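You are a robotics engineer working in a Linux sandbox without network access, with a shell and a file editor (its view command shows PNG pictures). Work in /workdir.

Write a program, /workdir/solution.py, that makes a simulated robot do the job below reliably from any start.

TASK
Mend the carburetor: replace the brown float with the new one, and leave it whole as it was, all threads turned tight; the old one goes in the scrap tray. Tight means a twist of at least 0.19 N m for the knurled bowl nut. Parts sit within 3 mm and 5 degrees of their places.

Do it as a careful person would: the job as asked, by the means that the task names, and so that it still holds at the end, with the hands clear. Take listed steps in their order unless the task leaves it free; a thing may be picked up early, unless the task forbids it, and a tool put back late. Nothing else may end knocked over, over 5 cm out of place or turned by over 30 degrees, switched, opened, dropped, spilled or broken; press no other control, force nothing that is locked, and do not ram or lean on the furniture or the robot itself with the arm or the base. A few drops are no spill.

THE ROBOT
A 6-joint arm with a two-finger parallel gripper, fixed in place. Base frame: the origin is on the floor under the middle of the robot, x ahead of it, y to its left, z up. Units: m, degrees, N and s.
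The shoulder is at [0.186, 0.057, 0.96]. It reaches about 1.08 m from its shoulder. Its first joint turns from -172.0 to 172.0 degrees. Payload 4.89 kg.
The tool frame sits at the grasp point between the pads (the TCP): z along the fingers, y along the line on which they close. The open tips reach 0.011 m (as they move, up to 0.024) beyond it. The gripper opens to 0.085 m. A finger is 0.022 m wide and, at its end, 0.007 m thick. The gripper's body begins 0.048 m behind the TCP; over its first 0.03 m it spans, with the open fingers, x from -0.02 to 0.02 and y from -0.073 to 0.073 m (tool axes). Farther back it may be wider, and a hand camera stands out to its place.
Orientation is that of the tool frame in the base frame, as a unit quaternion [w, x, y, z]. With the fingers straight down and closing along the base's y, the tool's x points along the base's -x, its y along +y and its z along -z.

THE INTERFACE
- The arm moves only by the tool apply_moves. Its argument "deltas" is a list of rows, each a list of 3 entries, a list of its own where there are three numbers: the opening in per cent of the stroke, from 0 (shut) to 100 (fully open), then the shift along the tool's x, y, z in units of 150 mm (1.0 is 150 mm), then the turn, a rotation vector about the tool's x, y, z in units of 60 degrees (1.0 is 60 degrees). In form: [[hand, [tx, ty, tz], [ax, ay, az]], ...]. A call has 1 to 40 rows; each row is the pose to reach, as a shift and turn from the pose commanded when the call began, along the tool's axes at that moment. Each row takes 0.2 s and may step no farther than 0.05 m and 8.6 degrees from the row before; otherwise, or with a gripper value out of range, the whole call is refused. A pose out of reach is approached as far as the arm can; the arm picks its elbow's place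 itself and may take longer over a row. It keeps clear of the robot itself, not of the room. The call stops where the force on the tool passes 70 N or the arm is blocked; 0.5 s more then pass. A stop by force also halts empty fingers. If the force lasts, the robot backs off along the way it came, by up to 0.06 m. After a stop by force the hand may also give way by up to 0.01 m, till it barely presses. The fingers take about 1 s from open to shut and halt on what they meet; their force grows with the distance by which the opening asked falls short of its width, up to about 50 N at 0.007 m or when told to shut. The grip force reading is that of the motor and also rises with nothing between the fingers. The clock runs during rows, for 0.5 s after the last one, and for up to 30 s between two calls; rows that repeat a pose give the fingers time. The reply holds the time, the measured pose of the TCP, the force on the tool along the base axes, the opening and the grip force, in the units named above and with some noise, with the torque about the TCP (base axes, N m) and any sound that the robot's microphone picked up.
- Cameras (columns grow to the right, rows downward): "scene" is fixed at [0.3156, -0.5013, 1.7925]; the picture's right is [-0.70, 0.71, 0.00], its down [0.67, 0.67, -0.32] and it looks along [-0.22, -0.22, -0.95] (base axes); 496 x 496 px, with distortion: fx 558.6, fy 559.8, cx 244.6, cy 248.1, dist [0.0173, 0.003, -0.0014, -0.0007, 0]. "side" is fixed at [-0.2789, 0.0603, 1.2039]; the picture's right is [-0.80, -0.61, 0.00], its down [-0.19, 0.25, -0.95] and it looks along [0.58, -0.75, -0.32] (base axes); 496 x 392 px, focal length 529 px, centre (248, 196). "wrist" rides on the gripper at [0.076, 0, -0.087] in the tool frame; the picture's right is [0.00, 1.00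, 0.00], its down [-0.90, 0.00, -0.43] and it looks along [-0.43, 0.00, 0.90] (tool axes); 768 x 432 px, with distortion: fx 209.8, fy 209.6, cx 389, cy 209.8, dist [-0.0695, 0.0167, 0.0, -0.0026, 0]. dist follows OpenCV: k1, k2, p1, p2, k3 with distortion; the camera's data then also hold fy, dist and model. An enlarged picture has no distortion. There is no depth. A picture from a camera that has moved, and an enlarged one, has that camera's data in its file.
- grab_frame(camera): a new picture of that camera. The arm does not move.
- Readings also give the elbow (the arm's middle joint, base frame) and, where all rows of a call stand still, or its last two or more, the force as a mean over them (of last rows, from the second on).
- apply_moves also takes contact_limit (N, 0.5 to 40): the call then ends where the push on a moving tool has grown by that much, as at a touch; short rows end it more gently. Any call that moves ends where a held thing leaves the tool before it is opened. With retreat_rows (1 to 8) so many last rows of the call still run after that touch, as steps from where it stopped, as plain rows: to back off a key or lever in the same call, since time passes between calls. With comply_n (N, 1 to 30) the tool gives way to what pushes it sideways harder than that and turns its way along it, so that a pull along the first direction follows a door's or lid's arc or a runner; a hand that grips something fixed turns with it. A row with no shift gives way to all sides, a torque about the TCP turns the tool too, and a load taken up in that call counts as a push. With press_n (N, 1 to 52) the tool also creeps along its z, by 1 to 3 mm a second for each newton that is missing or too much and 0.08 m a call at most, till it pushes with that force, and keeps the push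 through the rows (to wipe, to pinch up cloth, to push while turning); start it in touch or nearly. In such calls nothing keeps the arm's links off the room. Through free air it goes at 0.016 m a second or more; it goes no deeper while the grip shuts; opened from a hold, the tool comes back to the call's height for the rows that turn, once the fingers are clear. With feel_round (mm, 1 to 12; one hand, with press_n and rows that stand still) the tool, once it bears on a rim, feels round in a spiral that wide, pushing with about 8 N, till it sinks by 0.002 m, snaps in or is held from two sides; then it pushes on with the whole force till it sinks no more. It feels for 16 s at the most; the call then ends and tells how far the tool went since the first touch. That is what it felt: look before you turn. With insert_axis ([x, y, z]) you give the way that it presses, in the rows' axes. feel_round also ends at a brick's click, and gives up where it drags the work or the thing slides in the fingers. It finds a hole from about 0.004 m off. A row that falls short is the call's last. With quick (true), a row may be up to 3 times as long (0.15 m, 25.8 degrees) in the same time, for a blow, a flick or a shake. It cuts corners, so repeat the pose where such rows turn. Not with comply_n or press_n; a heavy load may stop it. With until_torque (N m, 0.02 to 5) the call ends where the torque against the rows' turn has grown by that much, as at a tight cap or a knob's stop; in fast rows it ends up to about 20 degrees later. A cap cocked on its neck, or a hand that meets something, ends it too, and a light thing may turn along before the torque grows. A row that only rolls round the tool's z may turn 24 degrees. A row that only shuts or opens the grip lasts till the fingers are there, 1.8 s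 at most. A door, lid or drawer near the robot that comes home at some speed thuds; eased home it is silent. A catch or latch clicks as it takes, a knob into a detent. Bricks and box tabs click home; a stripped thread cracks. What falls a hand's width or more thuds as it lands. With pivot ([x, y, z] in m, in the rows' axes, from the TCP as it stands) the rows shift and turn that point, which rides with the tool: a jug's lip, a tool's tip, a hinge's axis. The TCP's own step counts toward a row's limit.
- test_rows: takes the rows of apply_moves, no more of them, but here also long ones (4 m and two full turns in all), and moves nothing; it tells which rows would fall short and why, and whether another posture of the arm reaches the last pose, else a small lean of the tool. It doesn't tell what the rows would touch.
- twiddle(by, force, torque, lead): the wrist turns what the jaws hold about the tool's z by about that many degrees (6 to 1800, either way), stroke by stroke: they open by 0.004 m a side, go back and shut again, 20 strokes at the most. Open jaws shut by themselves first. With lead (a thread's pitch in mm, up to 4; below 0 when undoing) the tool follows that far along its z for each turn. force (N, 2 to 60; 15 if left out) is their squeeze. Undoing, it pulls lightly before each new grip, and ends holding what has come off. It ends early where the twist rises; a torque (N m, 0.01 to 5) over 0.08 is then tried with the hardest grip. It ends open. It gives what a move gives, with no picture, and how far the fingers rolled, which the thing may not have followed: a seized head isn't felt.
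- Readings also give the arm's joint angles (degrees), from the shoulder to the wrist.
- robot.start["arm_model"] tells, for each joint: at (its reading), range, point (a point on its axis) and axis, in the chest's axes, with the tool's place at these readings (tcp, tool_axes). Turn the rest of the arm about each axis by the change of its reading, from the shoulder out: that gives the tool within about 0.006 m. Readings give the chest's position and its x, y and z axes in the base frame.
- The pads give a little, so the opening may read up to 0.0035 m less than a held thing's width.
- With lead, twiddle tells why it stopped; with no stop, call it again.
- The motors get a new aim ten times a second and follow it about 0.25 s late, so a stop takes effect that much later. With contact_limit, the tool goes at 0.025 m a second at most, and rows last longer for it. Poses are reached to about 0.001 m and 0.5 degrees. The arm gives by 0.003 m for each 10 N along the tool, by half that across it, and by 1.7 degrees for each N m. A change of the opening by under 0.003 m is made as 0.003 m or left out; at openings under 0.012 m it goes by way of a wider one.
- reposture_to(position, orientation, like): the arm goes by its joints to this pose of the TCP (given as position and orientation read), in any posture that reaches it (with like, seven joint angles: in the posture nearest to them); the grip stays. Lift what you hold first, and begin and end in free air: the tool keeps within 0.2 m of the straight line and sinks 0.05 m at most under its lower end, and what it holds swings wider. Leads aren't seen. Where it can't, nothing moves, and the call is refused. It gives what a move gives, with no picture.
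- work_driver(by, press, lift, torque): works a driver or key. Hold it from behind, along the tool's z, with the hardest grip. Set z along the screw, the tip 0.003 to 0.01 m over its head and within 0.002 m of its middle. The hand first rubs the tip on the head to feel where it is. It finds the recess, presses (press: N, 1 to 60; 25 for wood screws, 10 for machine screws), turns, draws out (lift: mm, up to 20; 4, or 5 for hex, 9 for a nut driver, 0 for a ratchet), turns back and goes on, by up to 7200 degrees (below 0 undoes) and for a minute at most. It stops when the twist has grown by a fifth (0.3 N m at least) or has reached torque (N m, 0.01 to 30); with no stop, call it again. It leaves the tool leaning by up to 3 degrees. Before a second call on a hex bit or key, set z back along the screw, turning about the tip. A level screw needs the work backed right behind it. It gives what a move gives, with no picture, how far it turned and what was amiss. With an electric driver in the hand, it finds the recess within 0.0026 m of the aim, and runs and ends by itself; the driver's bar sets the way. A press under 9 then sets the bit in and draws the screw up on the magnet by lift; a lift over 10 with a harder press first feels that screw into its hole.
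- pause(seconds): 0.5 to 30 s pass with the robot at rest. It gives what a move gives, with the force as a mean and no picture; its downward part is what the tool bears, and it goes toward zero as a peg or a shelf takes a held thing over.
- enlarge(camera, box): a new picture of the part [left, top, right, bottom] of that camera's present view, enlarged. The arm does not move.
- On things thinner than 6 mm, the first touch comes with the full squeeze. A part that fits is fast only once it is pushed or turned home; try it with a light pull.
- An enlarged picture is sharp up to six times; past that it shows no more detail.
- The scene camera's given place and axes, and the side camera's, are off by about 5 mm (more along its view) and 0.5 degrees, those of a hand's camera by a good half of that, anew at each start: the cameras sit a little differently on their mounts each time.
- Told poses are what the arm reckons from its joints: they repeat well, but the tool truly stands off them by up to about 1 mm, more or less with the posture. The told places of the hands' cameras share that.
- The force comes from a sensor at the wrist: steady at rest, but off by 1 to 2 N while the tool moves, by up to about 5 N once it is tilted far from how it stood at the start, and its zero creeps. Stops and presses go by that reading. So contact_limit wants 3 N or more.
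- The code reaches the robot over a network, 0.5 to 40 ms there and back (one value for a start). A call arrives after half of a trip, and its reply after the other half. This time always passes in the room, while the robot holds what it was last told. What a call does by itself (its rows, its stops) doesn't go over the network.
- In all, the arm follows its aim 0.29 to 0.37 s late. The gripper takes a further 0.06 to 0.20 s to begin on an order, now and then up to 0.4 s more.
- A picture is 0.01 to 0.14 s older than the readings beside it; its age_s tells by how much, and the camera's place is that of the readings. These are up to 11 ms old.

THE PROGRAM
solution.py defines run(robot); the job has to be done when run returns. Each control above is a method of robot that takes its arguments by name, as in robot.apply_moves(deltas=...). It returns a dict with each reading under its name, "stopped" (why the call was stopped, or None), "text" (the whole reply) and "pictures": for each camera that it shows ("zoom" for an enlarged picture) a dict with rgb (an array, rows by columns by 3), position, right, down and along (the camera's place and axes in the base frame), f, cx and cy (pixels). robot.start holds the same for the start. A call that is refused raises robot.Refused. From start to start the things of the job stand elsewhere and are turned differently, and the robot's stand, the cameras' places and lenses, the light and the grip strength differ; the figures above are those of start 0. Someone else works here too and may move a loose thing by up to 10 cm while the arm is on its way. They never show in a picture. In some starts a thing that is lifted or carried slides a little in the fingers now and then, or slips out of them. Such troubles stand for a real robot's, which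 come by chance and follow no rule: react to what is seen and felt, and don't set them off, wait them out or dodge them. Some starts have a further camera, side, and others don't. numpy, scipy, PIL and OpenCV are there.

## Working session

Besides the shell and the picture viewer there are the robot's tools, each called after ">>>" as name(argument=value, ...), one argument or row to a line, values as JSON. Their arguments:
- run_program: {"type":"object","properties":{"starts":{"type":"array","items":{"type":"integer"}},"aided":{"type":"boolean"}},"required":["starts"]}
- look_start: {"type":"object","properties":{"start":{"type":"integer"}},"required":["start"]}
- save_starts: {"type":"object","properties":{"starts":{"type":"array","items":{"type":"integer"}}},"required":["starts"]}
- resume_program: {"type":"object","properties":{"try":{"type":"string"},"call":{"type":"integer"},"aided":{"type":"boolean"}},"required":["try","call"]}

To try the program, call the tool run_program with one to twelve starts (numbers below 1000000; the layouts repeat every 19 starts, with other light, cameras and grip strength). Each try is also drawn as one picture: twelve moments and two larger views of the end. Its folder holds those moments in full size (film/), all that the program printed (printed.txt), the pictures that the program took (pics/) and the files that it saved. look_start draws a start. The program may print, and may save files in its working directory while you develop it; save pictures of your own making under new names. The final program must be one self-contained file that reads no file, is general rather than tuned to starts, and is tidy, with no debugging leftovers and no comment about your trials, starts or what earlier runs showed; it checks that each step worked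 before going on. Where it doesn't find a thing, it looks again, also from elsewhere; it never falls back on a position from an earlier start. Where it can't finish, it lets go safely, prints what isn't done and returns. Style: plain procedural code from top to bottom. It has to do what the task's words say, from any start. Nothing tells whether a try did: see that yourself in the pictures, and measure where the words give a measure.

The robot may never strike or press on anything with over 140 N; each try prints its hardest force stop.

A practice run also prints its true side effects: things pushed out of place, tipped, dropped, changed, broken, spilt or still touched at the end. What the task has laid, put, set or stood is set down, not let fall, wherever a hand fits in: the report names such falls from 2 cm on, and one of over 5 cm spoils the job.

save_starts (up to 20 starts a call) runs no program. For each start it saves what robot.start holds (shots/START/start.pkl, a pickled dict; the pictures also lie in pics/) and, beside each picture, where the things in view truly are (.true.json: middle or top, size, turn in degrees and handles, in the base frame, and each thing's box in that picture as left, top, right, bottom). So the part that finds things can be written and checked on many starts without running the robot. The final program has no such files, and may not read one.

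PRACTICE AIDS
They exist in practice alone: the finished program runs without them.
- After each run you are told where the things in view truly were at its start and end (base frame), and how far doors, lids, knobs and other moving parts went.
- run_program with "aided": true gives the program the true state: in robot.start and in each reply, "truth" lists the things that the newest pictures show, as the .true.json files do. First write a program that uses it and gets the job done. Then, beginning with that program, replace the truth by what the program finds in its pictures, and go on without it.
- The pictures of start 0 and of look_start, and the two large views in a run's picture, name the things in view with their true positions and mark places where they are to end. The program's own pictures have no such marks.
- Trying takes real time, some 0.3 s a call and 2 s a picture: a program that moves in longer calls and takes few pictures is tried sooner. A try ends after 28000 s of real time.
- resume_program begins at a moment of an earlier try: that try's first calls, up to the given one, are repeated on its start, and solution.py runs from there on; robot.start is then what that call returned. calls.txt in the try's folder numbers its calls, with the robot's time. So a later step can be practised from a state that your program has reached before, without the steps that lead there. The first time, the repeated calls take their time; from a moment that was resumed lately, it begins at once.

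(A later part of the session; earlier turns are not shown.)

>>> run_program(
  starts=[16,2,4,5,7,10,11,12,15,17,19,20],
  aided=true,
)

```text
start 16: the program ran to its end; ended at 719 s after 311 calls; force stops 0; side effects: none; picture: runs/017_start16/film.png
truly, at the start (base frame, m): new float middle [0.716, -0.087, 0.75], turned 142.0 degrees; float bowl middle [0.825, -0.17, 0.826], turned -90.0 degrees; knurled bowl nut middle [0.825, -0.17, 0.854], turned -90.0 degrees; scrap tray top [0.825, 0.09, 0.744], turned -90.0 degrees; tall flange nut middle [0.781, 0.211, 0.754], turned -90.0 degrees
truly, at the end (base frame, m): new float middle [0.825, -0.17, 0.822], turned 92.0 degrees; float bowl middle [0.825, -0.17, 0.826], turned -84.0 degrees; red sealing washer middle [0.825, -0.17, 0.845], turned -82.0 degrees; knurled bowl nut middle [0.825, -0.17, 0.854], turned -111.0 degrees; brown float middle [0.826, 0.088, 0.754], turned -69.0 degrees; scrap tray top [0.825, 0.09, 0.744], turned -90.0 degrees; carburetor parts board middle [0.815, -0.365, 0.752], turned -90.0 degrees; scrap tray middle [0.825, 0.09, 0.755], turned -90.0 degrees; carburetor leaflet middle [1.11, -0.21, 0.873], turned -78.0 degrees
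183: The float bowl slipped out of the fingers.
190: measure none float bowl find float bowl q 0.04 guess [752.0, -218.5, 740.1] true ([695.0, -245.0, 739.8], 0, True)
306: The carburetor is mended.
calls 311 tests 40 pics 88 clock 719.2 real 749 cpu 30 nut yaw -111.0

start 2: the program ran to its end; ended at 720 s after 300 calls; force stops 0; side effects: none; picture: runs/017_start2/film.png
truly, at the start (base frame, m): new float middle [0.9, -0.073, 0.75], turned 72.0 degrees; float bowl middle [0.875, -0.22, 0.826], turned -90.0 degrees; knurled bowl nut middle [0.875, -0.22, 0.854], turned -90.0 degrees; scrap tray top [0.754, -0.083, 0.744], turned 31.0 degrees; blue-topped workpiece middle [0.44, -0.475, 0.75], turned 180.0 degrees; short parallel middle [0.415, -0.57, 0.748], turned 180.0 degrees; short parallel middle [0.465, -0.57, 0.748], turned 180.0 degrees; strap clamp middle [0.443, -0.645, 0.745], turned 180.0 degrees
truly, at the end (base frame, m): new float middle [0.875, -0.22, 0.822], turned 62.0 degrees; float bowl middle [0.875, -0.22, 0.826], turned -135.0 degrees; red sealing washer middle [0.875, -0.221, 0.845], turned -83.0 degrees; knurled bowl nut middle [0.875, -0.22, 0.854], turned 170.0 degrees; brown float middle [0.752, -0.083, 0.754], turned -112.0 degrees; scrap tray top [0.754, -0.083, 0.744], turned 31.0 degrees; scrap tray middle [0.754, -0.083, 0.755], turned 31.0 degrees; carburetor parts board middle [0.865, -0.415, 0.752], turned -90.0 degrees; carburetor leaflet middle [1.146, -0.266, 0.873], turned -99.0 degrees
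229: measure none bowl nut take bowl nut q 0.02 guess [755.7, -220.5, 739.5] true ([712.0, -181.0, 739.5], 0, True)
229: not taken bowl nut 0.04
235: measure none bowl nut find bowl nut q 0.00 guess [755.7, -220.5, 739.5] true ([712.0, -181.0, 739.5], 0, True)
295: The carburetor is mended.
calls 300 tests 40 pics 89 clock 719.5 real 703 cpu 30 nut yaw 170.0

start 4: the program ran to its end; ended at 736 s after 306 calls; force stops 0; side effects: none; picture: runs/017_start4/film.png
truly, at the start (base frame, m): new float middle [0.669, 0.035, 0.75], turned -4.0 degrees; float bowl middle [0.775, -0.17, 0.826], turned -90.0 degrees; knurled bowl nut middle [0.775, -0.17, 0.854], turned -90.0 degrees; scrap tray top [0.775, 0.09, 0.744], turned -90.0 degrees; blue-topped workpiece middle [0.34, -0.425, 0.75], turned 180.0 degrees; short parallel middle [0.365, -0.52, 0.748], turned 180.0 degrees; short parallel middle [0.315, -0.52, 0.748], turned 180.0 degrees
truly, at the end (base frame, m): new float middle [0.775, -0.17, 0.822], turned -27.0 degrees; float bowl middle [0.774, -0.17, 0.826], turned -161.0 degrees; red sealing washer middle [0.775, -0.17, 0.845], turned -85.0 degrees; knurled bowl nut middle [0.775, -0.17, 0.854], turned -117.0 degrees; brown float middle [0.775, 0.088, 0.754], turned -69.0 degrees; scrap tray top [0.775, 0.09, 0.744], turned -90.0 degrees; carburetor parts board middle [0.765, -0.365, 0.752], turned -90.0 degrees; scrap tray middle [0.775, 0.09, 0.755], turned -90.0 degrees; carburetor leaflet middle [1.004, -0.106, 0.873], turned -101.0 degrees
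151: measure none new float take new float q 0.00 guess [669.7, 35.3, 739.8] true ([674.0, 111.0, 739.9], 0, True)
151: not taken new float 0.0541
157: measure none new float find new float q 0.00 guess [669.7, 35.3, 739.8] true ([674.0, 111.0, 739.9], 0, True)
301: The carburetor is mended.
calls 306 tests 39 pics 87 clock 735.6 real 753 cpu 28 nut yaw -117.0

start 5: the program ran to its end; ended at 733 s after 289 calls; force stops 0; side effects: none; picture: runs/017_start5/film.png
truly, at the start (base frame, m): new float middle [0.711, -0.023, 0.75], turned 172.0 degrees; float bowl middle [0.825, -0.17, 0.826], turned -90.0 degrees; knurled bowl nut middle [0.825, -0.17, 0.854], turned -90.0 degrees; scrap tray top [0.825, 0.09, 0.744], turned -90.0 degrees; blue-topped workpiece middle [0.39, -0.425, 0.75], turned 180.0 degrees
truly, at the end (base frame, m): new float middle [0.825, -0.17, 0.822], turned 162.0 degrees; float bowl middle [0.825, -0.169, 0.826], turned -19.0 degrees; red sealing washer middle [0.825, -0.17, 0.845], turned -88.0 degrees; knurled bowl nut middle [0.825, -0.17, 0.854], turned -114.0 degrees; brown float middle [0.825, 0.091, 0.754], turned -70.0 degrees; scrap tray top [0.825, 0.09, 0.744], turned -90.0 degrees; carburetor parts board middle [0.815, -0.365, 0.752], turned -90.0 degrees; scrap tray middle [0.825, 0.09, 0.755], turned -90.0 degrees; carburetor leaflet middle [1.123, -0.191, 0.873], turned -77.0 degrees
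284: The carburetor is mended.
calls 289 tests 36 pics 81 clock 733.2 real 747 cpu 28 nut yaw -114.0

start 7: the program ran to its end; ended at 719 s after 327 calls; force stops 0; side effects: none; picture: runs/017_start7/film.png
truly, at the start (base frame, m): new float middle [0.105, -0.64, 0.75], turned 63.0 degrees; float bowl middle [-0.02, -0.775, 0.826], turned 180.0 degrees; knurled bowl nut middle [-0.02, -0.775, 0.854], turned 180.0 degrees; scrap tray top [0.109, -0.82, 0.744], turned -179.0 degrees; carburetor parts board middle [-0.215, -0.765, 0.752], turned 180.0 degrees; carburetor leaflet middle [-0.132, -1.068, 0.873], turned 172.0 degrees; scrap tray middle [0.109, -0.82, 0.755], turned -179.0 degrees
truly, at the end (base frame, m): new float middle [-0.02, -0.775, 0.822], turned 53.0 degrees; float bowl middle [-0.02, -0.775, 0.826], turned 140.0 degrees; red sealing washer middle [-0.02, -0.775, 0.845], turned -101.0 degrees; knurled bowl nut middle [-0.02, -0.775, 0.854], turned 154.0 degrees; brown float middle [0.109, -0.82, 0.754], turned -163.0 degrees; scrap tray top [0.109, -0.82, 0.744], turned -179.0 degrees; scrap tray middle [0.109, -0.82, 0.755], turned -179.0 degrees; carburetor parts board middle [-0.215, -0.765, 0.752], turned 180.0 degrees
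231: The sealing washer slipped out of the fingers.
238: measure none sealing washer find sealing washer q 0.00 guess [3.9, -690.4, 740.7] true ([15.0, -650.0, 739.6], 0, True)
322: The carburetor is mended.
calls 327 tests 59 pics 94 clock 718.8 real 732 cpu 32 nut yaw 154.0

start 10: the program ran to its end; ended at 1164 s after 365 calls; force stops 0; side effects: none; picture: runs/017_start10/film.png
truly, at the start (base frame, m): new float middle [0.7, 0.0, 0.75], turned -46.0 degrees; float bowl middle [0.875, -0.12, 0.826], turned -90.0 degrees; knurled bowl nut middle [0.875, -0.12, 0.854], turned -90.0 degrees; scrap tray top [0.875, 0.14, 0.744], turned -90.0 degrees
truly, at the end (base frame, m): new float middle [0.874, -0.12, 0.822], turned -54.0 degrees; float bowl middle [0.875, -0.12, 0.826], turned -165.0 degrees; knurled bowl nut middle [0.874, -0.12, 0.854], turned -117.0 degrees; brown float middle [0.876, 0.138, 0.754], turned -72.0 degrees; scrap tray top [0.875, 0.14, 0.744], turned -90.0 degrees; carburetor parts board middle [0.865, -0.315, 0.752], turned -90.0 degrees; scrap tray middle [0.875, 0.14, 0.755], turned -90.0 degrees; carburetor leaflet middle [1.153, -0.184, 0.873], turned -104.0 degrees
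307: measure off bowl nut [-0.0, -0.4, -3.4] q 0.84
311: measure off bowl nut [1.0, -0.4, -4.0] q 0.83
315: measure off bowl nut [-0.0, -0.4, -3.2] q 0.83
323: measure off bowl nut [-0.0, -0.4, -3.3] q 0.84
327: measure off bowl nut [-0.0, -0.4, -3.5] q 0.82
331: measure off bowl nut [-0.0, -0.4, -3.2] q 0.83
335: measure off bowl nut [-0.0, -0.4, -3.2] q 0.83
339: measure off bowl nut [-0.0, 0.6, -3.0] q 0.83
347: measure off bowl nut [-0.0, -0.4, -3.6] q 0.79
355: measure off bowl nut [-0.0, -0.4, -3.4] q 0.84
359: measure off bowl nut [1.0, -0.4, -3.4] q 0.81
360: Stopped: the bowl nut does not run down its thread. Not done: close the carburetor, tighten the bowl nut.
calls 365 tests 41 pics 108 clock 1164.2 real 1236 cpu 35 nut yaw -117.0

start 11: the program ran to its end; ended at 717 s after 287 calls; force stops 0; side effects: none; picture: runs/017_start11/film.png
truly, at the start (base frame, m): new float middle [0.934, 0.009, 0.75], turned 177.0 degrees; float bowl middle [0.875, -0.12, 0.826], turned -90.0 degrees; knurled bowl nut middle [0.875, -0.12, 0.854], turned -90.0 degrees; scrap tray top [0.875, 0.14, 0.744], turned -90.0 degrees; blue-topped workpiece middle [0.44, -0.375, 0.75], turned 180.0 degrees; short parallel middle [0.465, -0.47, 0.748], turned 180.0 degrees; short parallel middle [0.415, -0.47, 0.748], turned 180.0 degrees; strap clamp middle [0.443, -0.545, 0.745], turned 180.0 degrees; strap clamp middle [0.443, -0.593, 0.745], turned 180.0 degrees
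truly, at the end (base frame, m): new float middle [0.875, -0.119, 0.822], turned -147.0 degrees; float bowl middle [0.875, -0.12, 0.826], turned -165.0 degrees; red sealing washer middle [0.874, -0.12, 0.845], turned -90.0 degrees; knurled bowl nut middle [0.875, -0.12, 0.854], turned -108.0 degrees; brown float middle [0.875, 0.138, 0.754], turned -72.0 degrees; scrap tray top [0.875, 0.14, 0.744], turned -90.0 degrees; carburetor parts board middle [0.865, -0.315, 0.752], turned -90.0 degrees; scrap tray middle [0.875, 0.14, 0.755], turned -90.0 degrees
282: The carburetor is mended.
calls 287 tests 36 pics 81 clock 716.9 real 754 cpu 28 nut yaw -108.0

start 12: the program ran to its end; ended at 686 s after 281 calls; force stops 0; side effects: none; picture: runs/017_start12/film.png
truly, at the start (base frame, m): new float middle [0.797, 0.079, 0.75], turned 134.0 degrees; float bowl middle [0.775, -0.07, 0.826], turned -90.0 degrees; knurled bowl nut middle [0.775, -0.07, 0.854], turned -90.0 degrees; scrap tray top [0.775, 0.19, 0.744], turned -90.0 degrees; blue-topped workpiece middle [0.34, -0.325, 0.75], turned 180.0 degrees
truly, at the end (base frame, m): new float middle [0.775, -0.07, 0.822], turned 63.0 degrees; float bowl middle [0.775, -0.07, 0.826], turned -150.0 degrees; red sealing washer middle [0.775, -0.07, 0.845], turned -90.0 degrees; knurled bowl nut middle [0.775, -0.07, 0.854], turned -114.0 degrees; brown float middle [0.775, 0.191, 0.754], turned -69.0 degrees; scrap tray top [0.775, 0.19, 0.744], turned -90.0 degrees; carburetor parts board middle [0.765, -0.265, 0.752], turned -90.0 degrees; scrap tray middle [0.775, 0.19, 0.755], turned -90.0 degrees; carburetor leaflet middle [1.016, -0.095, 0.873], turned -85.0 degrees
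276: The carburetor is mended.
calls 281 tests 36 pics 81 clock 685.9 real 683 cpu 27 nut yaw -114.0

start 15: the program ran to its end; ended at 607 s after 425 calls; force stops 0; side effects: none; picture: runs/017_start15/film.png
truly, at the start (base frame, m): new float middle [0.698, -0.113, 0.75], turned 98.0 degrees; float bowl middle [0.825, -0.17, 0.826], turned -90.0 degrees; knurled bowl nut middle [0.825, -0.17, 0.854], turned -90.0 degrees; scrap tray top [0.762, 0.022, 0.744], turned 65.0 degrees; blue-topped workpiece middle [0.39, -0.425, 0.75], turned 180.0 degrees; short parallel middle [0.365, -0.52, 0.748], turned 180.0 degrees; short parallel middle [0.415, -0.52, 0.748], turned 180.0 degrees; strap clamp middle [0.393, -0.595, 0.745], turned 180.0 degrees; strap clamp middle [0.393, -0.643, 0.745], turned 180.0 degrees; tall step block middle [0.355, -0.695, 0.762], turned 180.0 degrees; tall step block middle [0.435, -0.695, 0.762], turned 180.0 degrees
truly, at the end (base frame, m): new float middle [0.825, -0.17, 0.822], turned 96.0 degrees; float bowl middle [0.825, -0.17, 0.826], turned -102.0 degrees; red sealing washer middle [0.824, -0.17, 0.845], turned -86.0 degrees; knurled bowl nut middle [0.703, -0.215, 0.753], turned -23.0 degrees; brown float middle [0.763, 0.022, 0.754], turned -76.0 degrees; scrap tray top [0.762, 0.022, 0.744], turned 65.0 degrees; scrap tray middle [0.762, 0.022, 0.755], turned 65.0 degrees; carburetor parts board middle [0.815, -0.365, 0.752], turned -90.0 degrees
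372: measure none bowl nut find bowl nut q 0.13 guess [866.9, -166.7, 740.4] true ([703.0, -215.0, 745.5], 90, True)
377: measure none bowl nut find bowl nut q 0.08 guess [506.9, -133.7, 740.4] true ([703.0, -215.0, 745.5], 90, True)
381: measure none bowl nut find bowl nut q 0.01 guess [560.9, -4.7, 740.4] true ([703.0, -215.0, 745.5], 90, True)
388: measure none bowl nut find bowl nut q 0.22 guess [851.9, -196.7, 740.4] true ([703.0, -215.0, 745.5], 90, True)
393: measure none bowl nut find bowl nut q 0.01 guess [923.9, -214.7, 740.4] true ([703.0, -215.0, 745.5], 90, True)
397: measure none bowl nut find bowl nut q 0.00 guess [533.9, -43.7, 740.4] true ([703.0, -215.0, 745.5], 90, True)
401: measure none bowl nut find bowl nut q 0.11 guess [473.9, -169.7, 740.4] true ([703.0, -215.0, 745.5], 90, True)
408: measure none bowl nut find bowl nut q 0.06 guess [461.9, -280.7, 740.4] true ([703.0, -215.0, 745.5], 90, True)
412: measure none bowl nut find bowl nut q 0.11 guess [473.9, -115.7, 740.4] true ([703.0, -215.0, 745.5], 90, True)
417: measure none bowl nut find bowl nut q 0.00 guess [575.9, -112.7, 740.4] true ([703.0, -215.0, 745.5], 90, True)
421: measure none bowl nut find bowl nut q 0.00 guess [524.9, -127.7, 740.4] true ([703.0, -215.0, 745.5], 90, True)
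421: Stopped: the bowl nut was not found. Not done: close the carburetor, tighten the bowl nut.
calls 425 tests 79 pics 165 clock 606.9 real 728 cpu 46 nut yaw -23.0

start 17: the program ran to its end; ended at 681 s after 287 calls; force stops 0; side effects: none; picture: runs/017_start17/film.png
truly, at the start (base frame, m): new float middle [0.835, 0.029, 0.75], turned 64.0 degrees; float bowl middle [0.875, -0.12, 0.826], turned -90.0 degrees; knurled bowl nut middle [0.875, -0.12, 0.854], turned -90.0 degrees; scrap tray top [0.875, 0.14, 0.744], turned -90.0 degrees
truly, at the end (base frame, m): new float middle [0.875, -0.12, 0.822], turned 8.0 degrees; float bowl middle [0.876, -0.12, 0.826], turned -134.0 degrees; red sealing washer middle [0.875, -0.12, 0.845], turned -87.0 degrees; knurled bowl nut middle [0.875, -0.12, 0.854], turned -109.0 degrees; brown float middle [0.876, 0.138, 0.754], turned -72.0 degrees; scrap tray top [0.875, 0.14, 0.744], turned -90.0 degrees; carburetor parts board middle [0.865, -0.315, 0.752], turned -90.0 degrees; scrap tray middle [0.875, 0.14, 0.755], turned -90.0 degrees; carburetor leaflet middle [1.141, -0.134, 0.873], turned -74.0 degrees
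282: The carburetor is mended.
calls 287 tests 37 pics 82 clock 680.8 real 691 cpu 27 nut yaw -109.0

start 19: the program ran to its end; ended at 690 s after 360 calls; force stops 0; side effects: none; picture: runs/017_start19/film.png
truly, at the start (base frame, m): new float middle [0.015, -0.598, 0.75], turned 4.0 degrees; float bowl middle [-0.02, -0.725, 0.826], turned 180.0 degrees; knurled bowl nut middle [-0.02, -0.725, 0.854], turned 180.0 degrees; scrap tray top [0.142, -0.739, 0.744], turned 57.0 degrees; tall flange nut middle [0.417, -0.681, 0.754], turned 180.0 degrees; tall flange nut middle [0.361, -0.681, 0.754], turned 180.0 degrees; tall flange nut middle [0.473, -0.681, 0.754], turned 180.0 degrees; tall flange nut middle [0.529, -0.681, 0.754], turned 180.0 degrees
truly, at the end (base frame, m): new float middle [-0.021, -0.725, 0.822], turned 2.0 degrees; float bowl middle [-0.02, -0.725, 0.826], turned 120.0 degrees; red sealing washer middle [-0.02, -0.724, 0.845], turned -179.0 degrees; knurled bowl nut middle [-0.02, -0.725, 0.854], turned 158.0 degrees; brown float middle [0.139, -0.737, 0.754], turned -153.0 degrees; scrap tray top [0.142, -0.739, 0.744], turned 57.0 degrees; scrap tray middle [0.142, -0.739, 0.755], turned 57.0 degrees; tall flange nut middle [0.361, -0.681, 0.754], turned 180.0 degrees; bearing cup middle [0.361, -0.747, 0.761], turned 180.0 degrees; carburetor parts board middle [-0.215, -0.715, 0.752], turned 180.0 degrees; tall flange nut middle [0.417, -0.681, 0.754], turned 180.0 degrees; bearing cup middle [0.417, -0.747, 0.761], turned 180.0 degrees; carburetor leaflet middle [0.116, -1.034, 0.873], turned 165.0 degrees
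352: The carburetor is mended.
calls 360 tests 99 pics 100 clock 689.9 real 770 cpu 34 nut yaw 158.0

start 20: the program ran to its end; ended at 699 s after 313 calls; force stops 0; side effects: none; picture: runs/017_start20/film.png
truly, at the start (base frame, m): new float middle [0.998, -0.123, 0.75], turned 71.0 degrees; float bowl middle [0.925, -0.07, 0.826], turned -90.0 degrees; knurled bowl nut middle [0.925, -0.07, 0.854], turned -90.0 degrees; scrap tray top [0.807, -0.032, 0.744], turned 122.0 degrees; blue-topped workpiece middle [0.49, -0.325, 0.75], turned 180.0 degrees; short parallel middle [0.465, -0.42, 0.748], turned 180.0 degrees; short parallel middle [0.515, -0.42, 0.748], turned 180.0 degrees; strap clamp middle [0.493, -0.495, 0.745], turned 180.0 degrees; strap clamp middle [0.493, -0.543, 0.745], turned 180.0 degrees
truly, at the end (base frame, m): new float middle [0.925, -0.07, 0.822], turned 72.0 degrees; float bowl middle [0.925, -0.07, 0.826], turned -150.0 degrees; red sealing washer middle [0.925, -0.071, 0.845], turned -89.0 degrees; knurled bowl nut middle [0.925, -0.07, 0.854], turned -117.0 degrees; brown float middle [0.806, -0.031, 0.754], turned -88.0 degrees; scrap tray top [0.807, -0.032, 0.744], turned 122.0 degrees; scrap tray middle [0.807, -0.032, 0.755], turned 122.0 degrees; carburetor parts board middle [0.915, -0.265, 0.752], turned -90.0 degrees; carburetor leaflet middle [1.174, -0.123, 0.873], turned -81.0 degrees
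308: The carburetor is mended.
calls 313 tests 69 pics 81 clock 699.3 real 718 cpu 27 nut yaw -117.0
```

```bash
cd /workdir && wc -l dev/main.py && sed -n 1,420p dev/main.py
```

```text
1029 dev/main.py
"""Replace the brown float of a carburetor with the new one.

The nut, the washer and the bowl are taken off and parked on the bench, the brown float is set in
the scrap tray, and the new float, the bowl, the washer and the nut go on again. All of these parts
are round: each is found by its colour and measured by fitting its rims to an enlarged picture.
A part's place is the middle of its foot; the carburetor's is the middle of the deck that bears the bowl.
"""
import itertools
from types import SimpleNamespace

import cv2
import numpy as np
from scipy.spatial.transform import Rotation

MM = 0.001
UP = np.array([0.0, 0.0, 1.0])

# Colours: the lowest and the highest greenness, warmth and lightness, against those of the bench.
BENCH = ((-0.08, -0.28, -9), (0.15, 0.3, 9))
BRASS = ((-0.06, 0.5, -9), (0.25, 2.0, 9))
BROWN = ((-0.33, 0.55, -9), (-0.02, 1.6, 0.15))
RED = ((-2.0, 0.5, -9), (-0.35, 3.0, 9))
BLACK = ((-0.33, -0.2, -9), (-0.09, 0.4, -0.4))
WHITE = ((-0.3, -0.15, 0.1), (-0.09, 0.38, 9))

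# Half sections in mm: radius, and height over the part's foot.
NUT = [(3, 0), (7.2, 0), (7.2, 5.5), (12.37, 6.25), (12.37, 14.3), (11.9, 15), (3.25, 14.75)]
WASHER = [(3.38, 0.28), (9.03, 0.28), (9.03, 2.79), (3.38, 2.79)]
BOWL = [(24, 0), (26.55, 0), (26.55, 2), (25.4, 3.4), (25.4, 28.3), (22.5, 32), (6.5, 31.9), (5.45, 36.3),
        (3.5, 36.4), (3.5, 30), (24, 28)]
FLOAT = [(6.63, 0), (18, 0), (20.1, 2), (20.1, 18), (18.05, 20.1), (7.5, 20.2), (6.63, 19)]
BODY = [(0, -6), (28.5, -6), (28.5, -1.4), (27.5, -0.5), (27.5, 0), (3, 0), (3, 49), (2.05, 50.4), (0, 50.4)]

DECK_HEIGHT = 0.068         # over the bench
NUT_HOME = 0.039            # the foot of the tight nut, over the deck
NUT_TOP = 0.054             # over the deck
TRAVEL_HEIGHT = 0.102       # of the TCP, over the deck
LOOSE_HEIGHT = 0.034        # what the loose things on the bench stand at the most
TRAY_RIM, TRAY_FLOOR = 0.030, 0.004
TRAY_SIZE = np.array([0.13, 0.10])
TIGHT, AIMED_TWIST = 0.19, 0.30     # N m

STROKE = 0.085
SWING_AXIS = np.array([0.06, 0.0, 0.0])
LEANS = (0, 6, 12, 18, 24, 30, -6, -12, -18, -24)
CELL, CELLS = 0.003, 321    # the map of the bench round the carburetor


class Stuck(Exception):
    """The job cannot go on."""


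# ---------------------------------------------------------------- geometry

def unit(vector):
    return vector / np.linalg.norm(vector, axis=-1, keepdims=True)


def turn(rotation_vector):
    return Rotation.from_rotvec(rotation_vector).as_matrix()


def at_level(point, z):
    return np.array([point[0], point[1], z])


def apart(a, b):
    """The distance in plan."""
    return np.linalg.norm((a - b)[..., :2], axis=-1)


def bearing(point):
    return np.arctan2(point[1] - SWING_AXIS[1], point[0] - SWING_AXIS[0])


def heading(angle):
    return np.array([np.cos(angle), np.sin(angle), 0.0])


def tool_axes(point, yaw=0.0, lean=0.0):
    """Fingers down over a point, the camera toward the robot; then leant outward and turned (degrees)."""
    leant = turn([0, -np.radians(lean), 0]) @ np.diag([-1.0, 1.0, -1.0])
    return turn(UP * (bearing(point) + np.radians(yaw))) @ leant


def frame_of(axis):
    """Three axes as columns, the given one last."""
    x = unit(np.cross(np.eye(3)[np.argmin(abs(axis))], axis))
    return np.stack([x, np.cross(axis, x), axis], 1)


def circle(count):
    angles = np.linspace(0, 2 * np.pi, count, endpoint=False)
    return np.stack([np.cos(angles), np.sin(angles), 0 * angles], 1)


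def hand_boxes(gap):
    """Opposite corners, in the tool frame, of boxes that enclose the gripper at this opening."""
    half = gap / 2
    tip = np.interp(gap, [0.025, 0.04, 0.052, 0.066, 0.085], [0.024, 0.0228, 0.021, 0.018, 0.011])
    boxes = [((-0.038, -0.038, -0.15), (0.038, 0.038, -0.072)), ((-0.02, -0.045, -0.08), (0.02, 0.045, -0.046))]
    for side in (-1, 1):
        boxes += [((-0.0115, side * (half - 0.0003), tip - 0.04), (0.0115, side * (half + 0.007), tip + 0.0005)),
                  ((-0.011, side * half, tip - 0.04), (0.011, side * (half + 0.015), tip - 0.005)),
                  ((-0.015, side * half, -0.05), (0.015, side * (half + 0.03), tip - 0.034)),
                  ((-0.02, side * (half - 0.001), -0.08), (0.02, side * (0.058 + 0.4 * half), tip - 0.05))]
    return boxes


# ---------------------------------------------------------------- pictures

def make_view(picture):
    """A picture with its camera; `free` marks the pixels that the hand does not cover."""
    free = np.zeros(picture['rgb'].shape[:2], np.uint8)
    free[3:-3, 3:-3] = 1
    return dict(rgb=picture['rgb'], free=free, edges={}, origin=np.array(picture['position'], float),
                axes=np.array([picture['right'], picture['down'], picture['along']], float),
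                focal=np.array([picture['f'], picture.get('fy', picture['f'])], float),
                centre=np.array([picture['cx'], picture['cy']], float),
                distortion=np.array(picture.get('dist', np.zeros(5)), float))


def remounted(view, error):
    """The view with its camera shifted and turned along its own axes."""
    return dict(view, origin=view['origin'] + error[:3] @ view['axes'], axes=turn(error[3:]) @ view['axes'])


def project(view, points):
    local = (points - view['origin']) @ view['axes'].T
    depth = np.maximum(local[..., 2], 0.005)
    x, y = local[..., 0] / depth, local[..., 1] / depth
    if view['distortion'].any():
        k1, k2, p1, p2, k3 = view['distortion']
        r2 = x * x + y * y
        radial = 1 + r2 * (k1 + r2 * (k2 + r2 * k3))
        x, y = (x * radial + 2 * p1 * x * y + p2 * (r2 + 2 * x * x),
                y * radial + 2 * p2 * x * y + p1 * (r2 + 2 * y * y))
    return np.clip(np.stack([x, y], -1) * view['focal'] + view['centre'], -20000, 20000)


def ray(view, pixel):
    flat = ((np.array(pixel) - view['centre']) / view['focal']).reshape(1, 1, 2)
    return unit(np.append(cv2.undistortPoints(flat, np.eye(3), view['distortion']), 1) @ view['axes'])


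def pixels_per_metre(view, point):
    return view['focal'][0] / np.linalg.norm(point - view['origin'])


def sample(image, pixels):
    flat = pixels.reshape(-1, pixels.shape[-2], 2).astype(np.float32)
    return cv2.remap(image, flat, None, cv2.INTER_LINEAR).reshape(pixels.shape[:-1] + image.shape[2:])


def read_picture(job, camera, picture):
    """A view with the camera's known error taken out and its colours measured against the bench."""
    view = make_view(picture)
    if camera == 'wrist':
        view = remounted(view, job.mount_error)
        for low, high in hand_boxes(job.gap):
            corners = job.place + np.array(list(itertools.product(*zip(low, high)))) @ job.axes.T
            cv2.fillConvexPoly(view['free'], cv2.convexHull(project(view, corners).astype(np.int32)), 0)
    logs = np.log(cv2.GaussianBlur(view['rgb'].astype(np.float32), (0, 0), 0.7) + 4)
    tints = logs @ np.float32([[-0.5, 1, 1 / 3], [1, 0, 1 / 3], [-0.5, -1, 1 / 3]])
    green = (tints[..., 0] > 0.09) & (abs(tints[..., 1] + 0.05) < 0.33)
    if green.mean() > 0.05:
        job.bench_tint[camera] = np.median(tints[green], 0)
    view['tints'] = tints - job.bench_tint.get(camera, np.float32([0.19, -0.05, 4.5]))
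    return view


def look(job, camera):
    return read_picture(job, camera, job.robot.grab_frame(camera=camera)['pictures'][camera])


def look_closely(job, camera, point, radius):
    """An enlarged view that takes in a ball round the point."""
    lens = job.lenses[camera]
    if camera == 'wrist':
        lens = dict(lens, origin=job.place + job.axes @ lens['origin'], axes=lens['axes'] @ job.axes.T)
    size = np.array(lens['rgb'].shape[1::-1])
    half = size * np.clip(radius * pixels_per_metre(lens, point) / size[1], 1 / 12, 1 / 4)
    middle = np.clip(project(lens, point), half, size - half)
    box = [int(edge) for edge in (*(middle - half), *(middle + half))]
    return read_picture(job, camera, job.robot.enlarge(camera=camera, box=box)['pictures']['zoom'])


def colour_mask(view, colour):
    low, high = colour
    return ((view['tints'] > low) & (view['tints'] < high)).all(2).astype(np.float32) * view['free']


# ---------------------------------------------------------------- fitting round shapes

def make_shape(sections, rims):
    """A body of revolution: its solid on a 0.1 mm grid, and the circular edges that show in pictures."""
    solid = np.zeros((1500, 400), np.uint8)
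    for section in sections:
        cv2.fillPoly(solid, [np.round(np.array(section) * 10 + [0, 750]).astype(np.int32)], 1)
    rings = [(circle(int(24 + 3 * radius)), radius * MM, z * MM) for radius, z in rims]
    return dict(solid=cv2.erode(solid, np.ones((5, 5), np.uint8)),
                points=np.vstack([ring * radius + UP * z for ring, radius, z in rings]),
                tangents=np.vstack([np.cross(UP, ring) for ring, _, _ in rings]))


def visible_rims(shape, view, foot, axis):
    """The rim points that the camera sees, from the foot, and their normals in the picture."""
    frame = frame_of(axis)
    toward_eye = unit((view['origin'] - foot) @ frame - shape['points'])
    sight = shape['points'][:, None] + toward_eye[:, None] * np.arange(0.4, 70, 0.8)[:, None] * MM
    cells = np.stack([np.hypot(sight[..., 0], sight[..., 1]) * 1e4, sight[..., 2] * 1e4 + 750], -1)
    points, tangents = shape['points'] @ frame.T, shape['tangents'] @ frame.T
    pixels = project(view, foot + points)
    seen = ~sample(shape['solid'], cells).any(1) & (sample(view['free'], pixels) > 0)
    along = unit((project(view, foot + points + 0.1 * MM * tangents) - pixels)[seen])
    return points[seen], along @ [[0, 1], [-1, 0]]


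def edge_strength(view, blur, pixels, normals):
    """The contrast across the given normals, in all colours together."""
    if blur not in view['edges']:
        image = cv2.GaussianBlur(np.log(view['rgb'].astype(np.float32) + 25), (0, 0), blur)
        gx, gy = (cv2.Sobel(image, cv2.CV_32F, *order) * (0.31 * blur) for order in ((1, 0), (0, 1)))
        view['edges'][blur] = np.dstack([(gx * gx).mean(2), (gx * gy).mean(2), (gy * gy).mean(2)])
    tensor, nx, ny = sample(view['edges'][blur], pixels), normals[..., 0], normals[..., 1]
    return np.sqrt(np.maximum(tensor[..., 0] * nx * nx + 2 * tensor[..., 1] * nx * ny + tensor[..., 2] * ny * ny, 0))


def nearest_edges(view, points, normals, width):
    """How far along its normal the likeliest edge lies from each point, and how clear that edge is."""
    steps = np.linspace(-width, width, 41)
    across = normals[:, None] * steps[:, None] * pixels_per_metre(view, points.mean(0))
    strength = edge_strength(view, 1.5, project(view, points)[:, None] + across, normals[:, None])
    strength = cv2.GaussianBlur(strength.astype(np.float32), (3, 3), 0)
    inner = strength[:, 1:-1]
    peaks = (inner > strength[:, :-2]) & (inner >= strength[:, 2:])
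    best = (peaks * inner / (inner + 0.1) * np.exp(-1.5 * (steps[1:-1] / width) ** 2)).argmax(1) + 1
    before, top, after = (strength[np.arange(len(points)), best + k] for k in (-1, 0, 1))
    fraction = np.clip((before - after) / (2 * (before - 2 * top + after) - 1e-9), -0.5, 0.5)
    return steps[best] + fraction * (steps[1] - steps[0]), peaks.any(1) * np.clip((top - 0.02) / 0.08, 0, 1)


def refine(shape, views, foot, axis, leeway):
    """Draw the rims onto the edges of the views.

    `leeway` tells how far the foot (3), the axis (3) and the camera's mount (6) may be expected to
    be off; zeros hold them. The quality is the share of the visible rims that lies on edges.
    """
    leeway = np.pad(leeway, (0, 12 - len(leeway)))
    loose, change = np.flatnonzero(leeway), np.zeros(12)
    for width in np.array([1.5, 1.0, 0.7, 0.5, 0.5]) * MM:
        matrix, pull = np.eye(len(loose)), -change[loose] / leeway[loose]
        place, hits, count = foot + change[:3], 0.0, 0
        for given in views:
            view = remounted(given, change[6:])
            points, normals = visible_rims(shape, view, place, turn(change[3:6]) @ axis)
            if len(points) < 12:
                continue
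            offsets, weights = nearest_edges(view, place + points, normals, width)
            hits, count = hits + weights[abs(offsets) < 0.25 * MM].sum(), count + len(points)
            pixels, slopes = project(view, place + points), []
            for step in 0.01 * np.diag(leeway)[loose]:
                moved = project(remounted(given, (change + step)[6:]), place + step[:3] + points @ turn(step[3:6]).T)
                slopes.append(100 * ((moved - pixels) * normals).sum(1))
            slopes = np.array(slopes) / pixels_per_metre(view, place + points.mean(0))
            weights = weights / (1 + (offsets / (0.3 * width)) ** 2) / (0.4 * MM) ** 2
            matrix += (slopes * weights) @ slopes.T
            pull += (slopes * weights) @ offsets
        change[loose] += np.linalg.solve(matrix, pull) * leeway[loose]
    return SimpleNamespace(foot=foot + change[:3], axis=turn(change[3:6]) @ axis, mount_error=change[6:],
                           quality=hits / max(count, 40))


def fit(shape, view, foot, across, deep, axis=UP, tilt=0.0):
    """The best fit within `across` of the foot sideways and `deep` along the line of sight."""
    points, normals = visible_rims(shape, view, foot, axis)
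    if len(points) < 12:
        return SimpleNamespace(foot=foot, axis=axis, quality=0.0)
    line = foot + points.mean(0) - view['origin']
    distance, step = np.linalg.norm(line), max(0.5 * MM, across / 10)
    sideways = np.arange(-across, across + step / 2, step)
    depths = np.linspace(-deep, deep, 2 * int(deep / (0.022 * distance)) + 1)
    grid = np.array(list(itertools.product(sideways, sideways, depths)))
    shifts = grid @ frame_of(unit(line)).T
    blur = max(1.5, round(0.5 * step * view['focal'][0] / distance))
    strength = edge_strength(view, blur, project(view, foot + shifts[:, None] + points[::2]), normals[::2])
    merit, fits = (strength / (strength + 0.15)).mean(1), []
    for _ in range(3):
        best = merit.argmax()
        fits.append(refine(shape, [view], foot + shifts[best], axis, [0.03 * distance] * 3 + [np.radians(tilt)] * 3))
        merit[np.linalg.norm((grid - grid[best]) * [1, 1, 0.2], axis=1) < 2.2 * step] = 0
    return max(fits, key=lambda found: found.quality)


def along_sight(view, foot, height, z):
    """Where a thing of this height, seen at this foot, is if it stands on level z."""
    line = foot + UP * 0.75 * height - view['origin']
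    return foot + line * (z - foot[2]) / line[2]


# ---------------------------------------------------------------- the parts

def make_part(name, colour, section, rims, face, seat, hold, opening, squeeze):
    """All in mm: `face` is a ring on the part's top, `seat` the height over the deck at which it is set on
    the stud, `hold` that of the TCP over its foot; the fingers go from `opening` to `squeeze` on it."""
    radius, height = np.max(section, 0) * MM
    return SimpleNamespace(name=name, colour=colour, shape=make_shape([section], rims), radius=radius, height=height,
                           hull=np.vstack([(circle(12) * r + UP * z) * MM for r, z in section]),
                           face=circle(36) * face[0] * MM + UP * face[1] * MM, seat=seat * MM, hold=hold * MM,
                           opening=opening * MM, squeeze=squeeze * MM, place=None)


def make_parts():
    return (make_part('bowl nut', BLACK, NUT, NUT[3:], (8, 15), 45, 28, 40, 20),
            make_part('sealing washer', RED, WASHER, WASHER, (6.5, 3), 36, 21.5, 28, 13.5),
            make_part('float bowl', BRASS, BOWL, BOWL[2:9], (18, 32), 0, 31, 66, 47),
            make_part('brown float', BROWN, FLOAT, FLOAT, (13, 20), 4, 28, 54, 36),
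            make_part('new float', WHITE, FLOAT, FLOAT, (13, 20), 4, 28, 54, 36))


def make_carburetor():
    nut = [(radius, z + NUT_HOME / MM) for radius, z in NUT]
    return make_shape([nut, BOWL, BODY], nut[3:] + BOWL[1:6] + BODY[1:4] + BODY[7:8])


def has_colour(view, part, foot, axis=UP):
    pixels = project(view, foot + part.face @ frame_of(axis).T)
    return sample(colour_mask(view, part.colour), pixels).sum() > 0.4 * max(sample(view['free'], pixels).sum(), 12)


def on_stud(job, place):
    return apart(place, job.deck) < 0.004


# ---------------------------------------------------------------- the map of the bench

def map_points(job, height):
    """The middles of the map's cells, so high over the bench."""
    y, x = (np.mgrid[:CELLS, :CELLS] - CELLS // 2) * CELL
    return np.dstack([job.deck[0] + x, job.deck[1] + y, np.full_like(x, job.bench + height)])


def map_cells(job, points):
    return (points - job.deck)[..., :2] / CELL + CELLS // 2


def disc(radius):
    size = 2 * int(round(radius / CELL)) + 1
    return cv2.getStructuringElement(cv2.MORPH_ELLIPSE, (size, size))


def note_bench(job, view):
    """Enter in the map where this view shows bare bench and where it does not."""
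    points = map_points(job, 0)
    pixels = project(view, points)
    steep = apart(points, view['origin']) < 1.3 * (view['origin'][2] - job.bench)
    seen = steep & (sample(view['free'], pixels) > 0)
    job.bare[seen] = sample(colour_mask(view, BENCH), pixels)[seen] > 0.5


def bench_heights(job, without=None):
    """How high the things on the bench may stand: a broad thing is taken to rise steeply from its edge."""
    points = map_points(job, 0)
    _, patches, sizes, _ = cv2.connectedComponentsWithStats(job.bare, connectivity=4)
    bare = (patches > 0) & (sizes[patches, cv2.CC_STAT_AREA] * CELL ** 2 > 0.005)
    covered = cv2.morphologyEx(np.uint8(~bare), cv2.MORPH_OPEN, disc(CELL))
    if without:
        covered[apart(points, without.place) < without.radius + 0.008] = 0
    depth = cv2.distanceTransform(covered, cv2.DIST_L2, 5) * CELL
    broad = cv2.distanceTransform(np.uint8(depth < 0.085), cv2.DIST_L2, 5) * CELL < 0.11
    heights = covered * np.where(broad, np.minimum(0.03 + 2.2 * depth, 0.28), LOOSE_HEIGHT)
    if job.tray:
        heights[in_tray(job, points, 0)] = 0
    from_stud = apart(points, job.deck)
    heights[from_stud < 0.05] = DECK_HEIGHT
    heights[from_stud < 0.028] = DECK_HEIGHT + NUT_TOP
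    return np.float32(heights)


def in_tray(job, points, margin):
    return (abs((points - job.tray.place) @ job.tray.sides.T) < TRAY_SIZE / 2 - 0.007 - margin).all(-1)


def best_places(job, merit, least, spacing):
    """The places on the bench with the highest merit, each some way from those before it."""
    points, merit = map_points(job, 0), merit.copy()
    while merit.max() > least:
        place = points[np.unravel_index(merit.argmax(), merit.shape)]
        yield place
        merit[apart(points, place) < spacing] = least


def spot_part(job, view, part):
    """Up to three places at which the view shows something of the part's colour and size."""
    points = map_points(job, 0.7 * part.height)
    tinted, bench = (sample(colour_mask(view, colour), project(view, points)) for colour in (part.colour, BENCH))
    radius = np.hypot(*np.mgrid[-16:17, -16:17]) * CELL
    inside, around = (np.float32(ring / ring.sum())
                      for ring in (radius < part.radius, abs(radius - part.radius - 0.012) < 0.004))
    likeness = cv2.filter2D(tinted, -1, inside - around)
    merit = likeness + 0.5 * cv2.filter2D(bench, -1, around)
    if part.place is not None:
        merit = merit - apart(points, part.place)
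    merit[(likeness < 0.3) | (bench_heights(job) > DECK_HEIGHT + 0.02)] = 0
    return list(itertools.islice(best_places(job, merit, 0.3, 0.025), 3))


def spot_tray(job, view):
    """The red rectangle of the tray's size, which may be partly hidden, and the directions of its sides."""
    points = map_points(job, TRAY_RIM)
    redness = sample(2 * colour_mask(view, RED) - view['free'], project(view, points))
    y, x = np.mgrid[-34:35, -34:35] * CELL
    tray, best = None, 0.3
    for angle in np.radians(np.arange(0, 180, 5)):
        sides = np.array([heading(angle), heading(angle + np.pi / 2)])
        beyond = (abs(np.dstack([x, y]) @ sides[:, :2].T) - TRAY_SIZE / 2).max(2)
        pattern = np.float32(2 * (beyond < 0) - (beyond < 0.012))
        likeness = cv2.filter2D(redness, -1, pattern / abs(pattern).sum(), borderType=cv2.BORDER_CONSTANT)
        if likeness.max() > best:
            best, middle = likeness.max(), points[np.unravel_index(likeness.argmax(), likeness.shape)]
```

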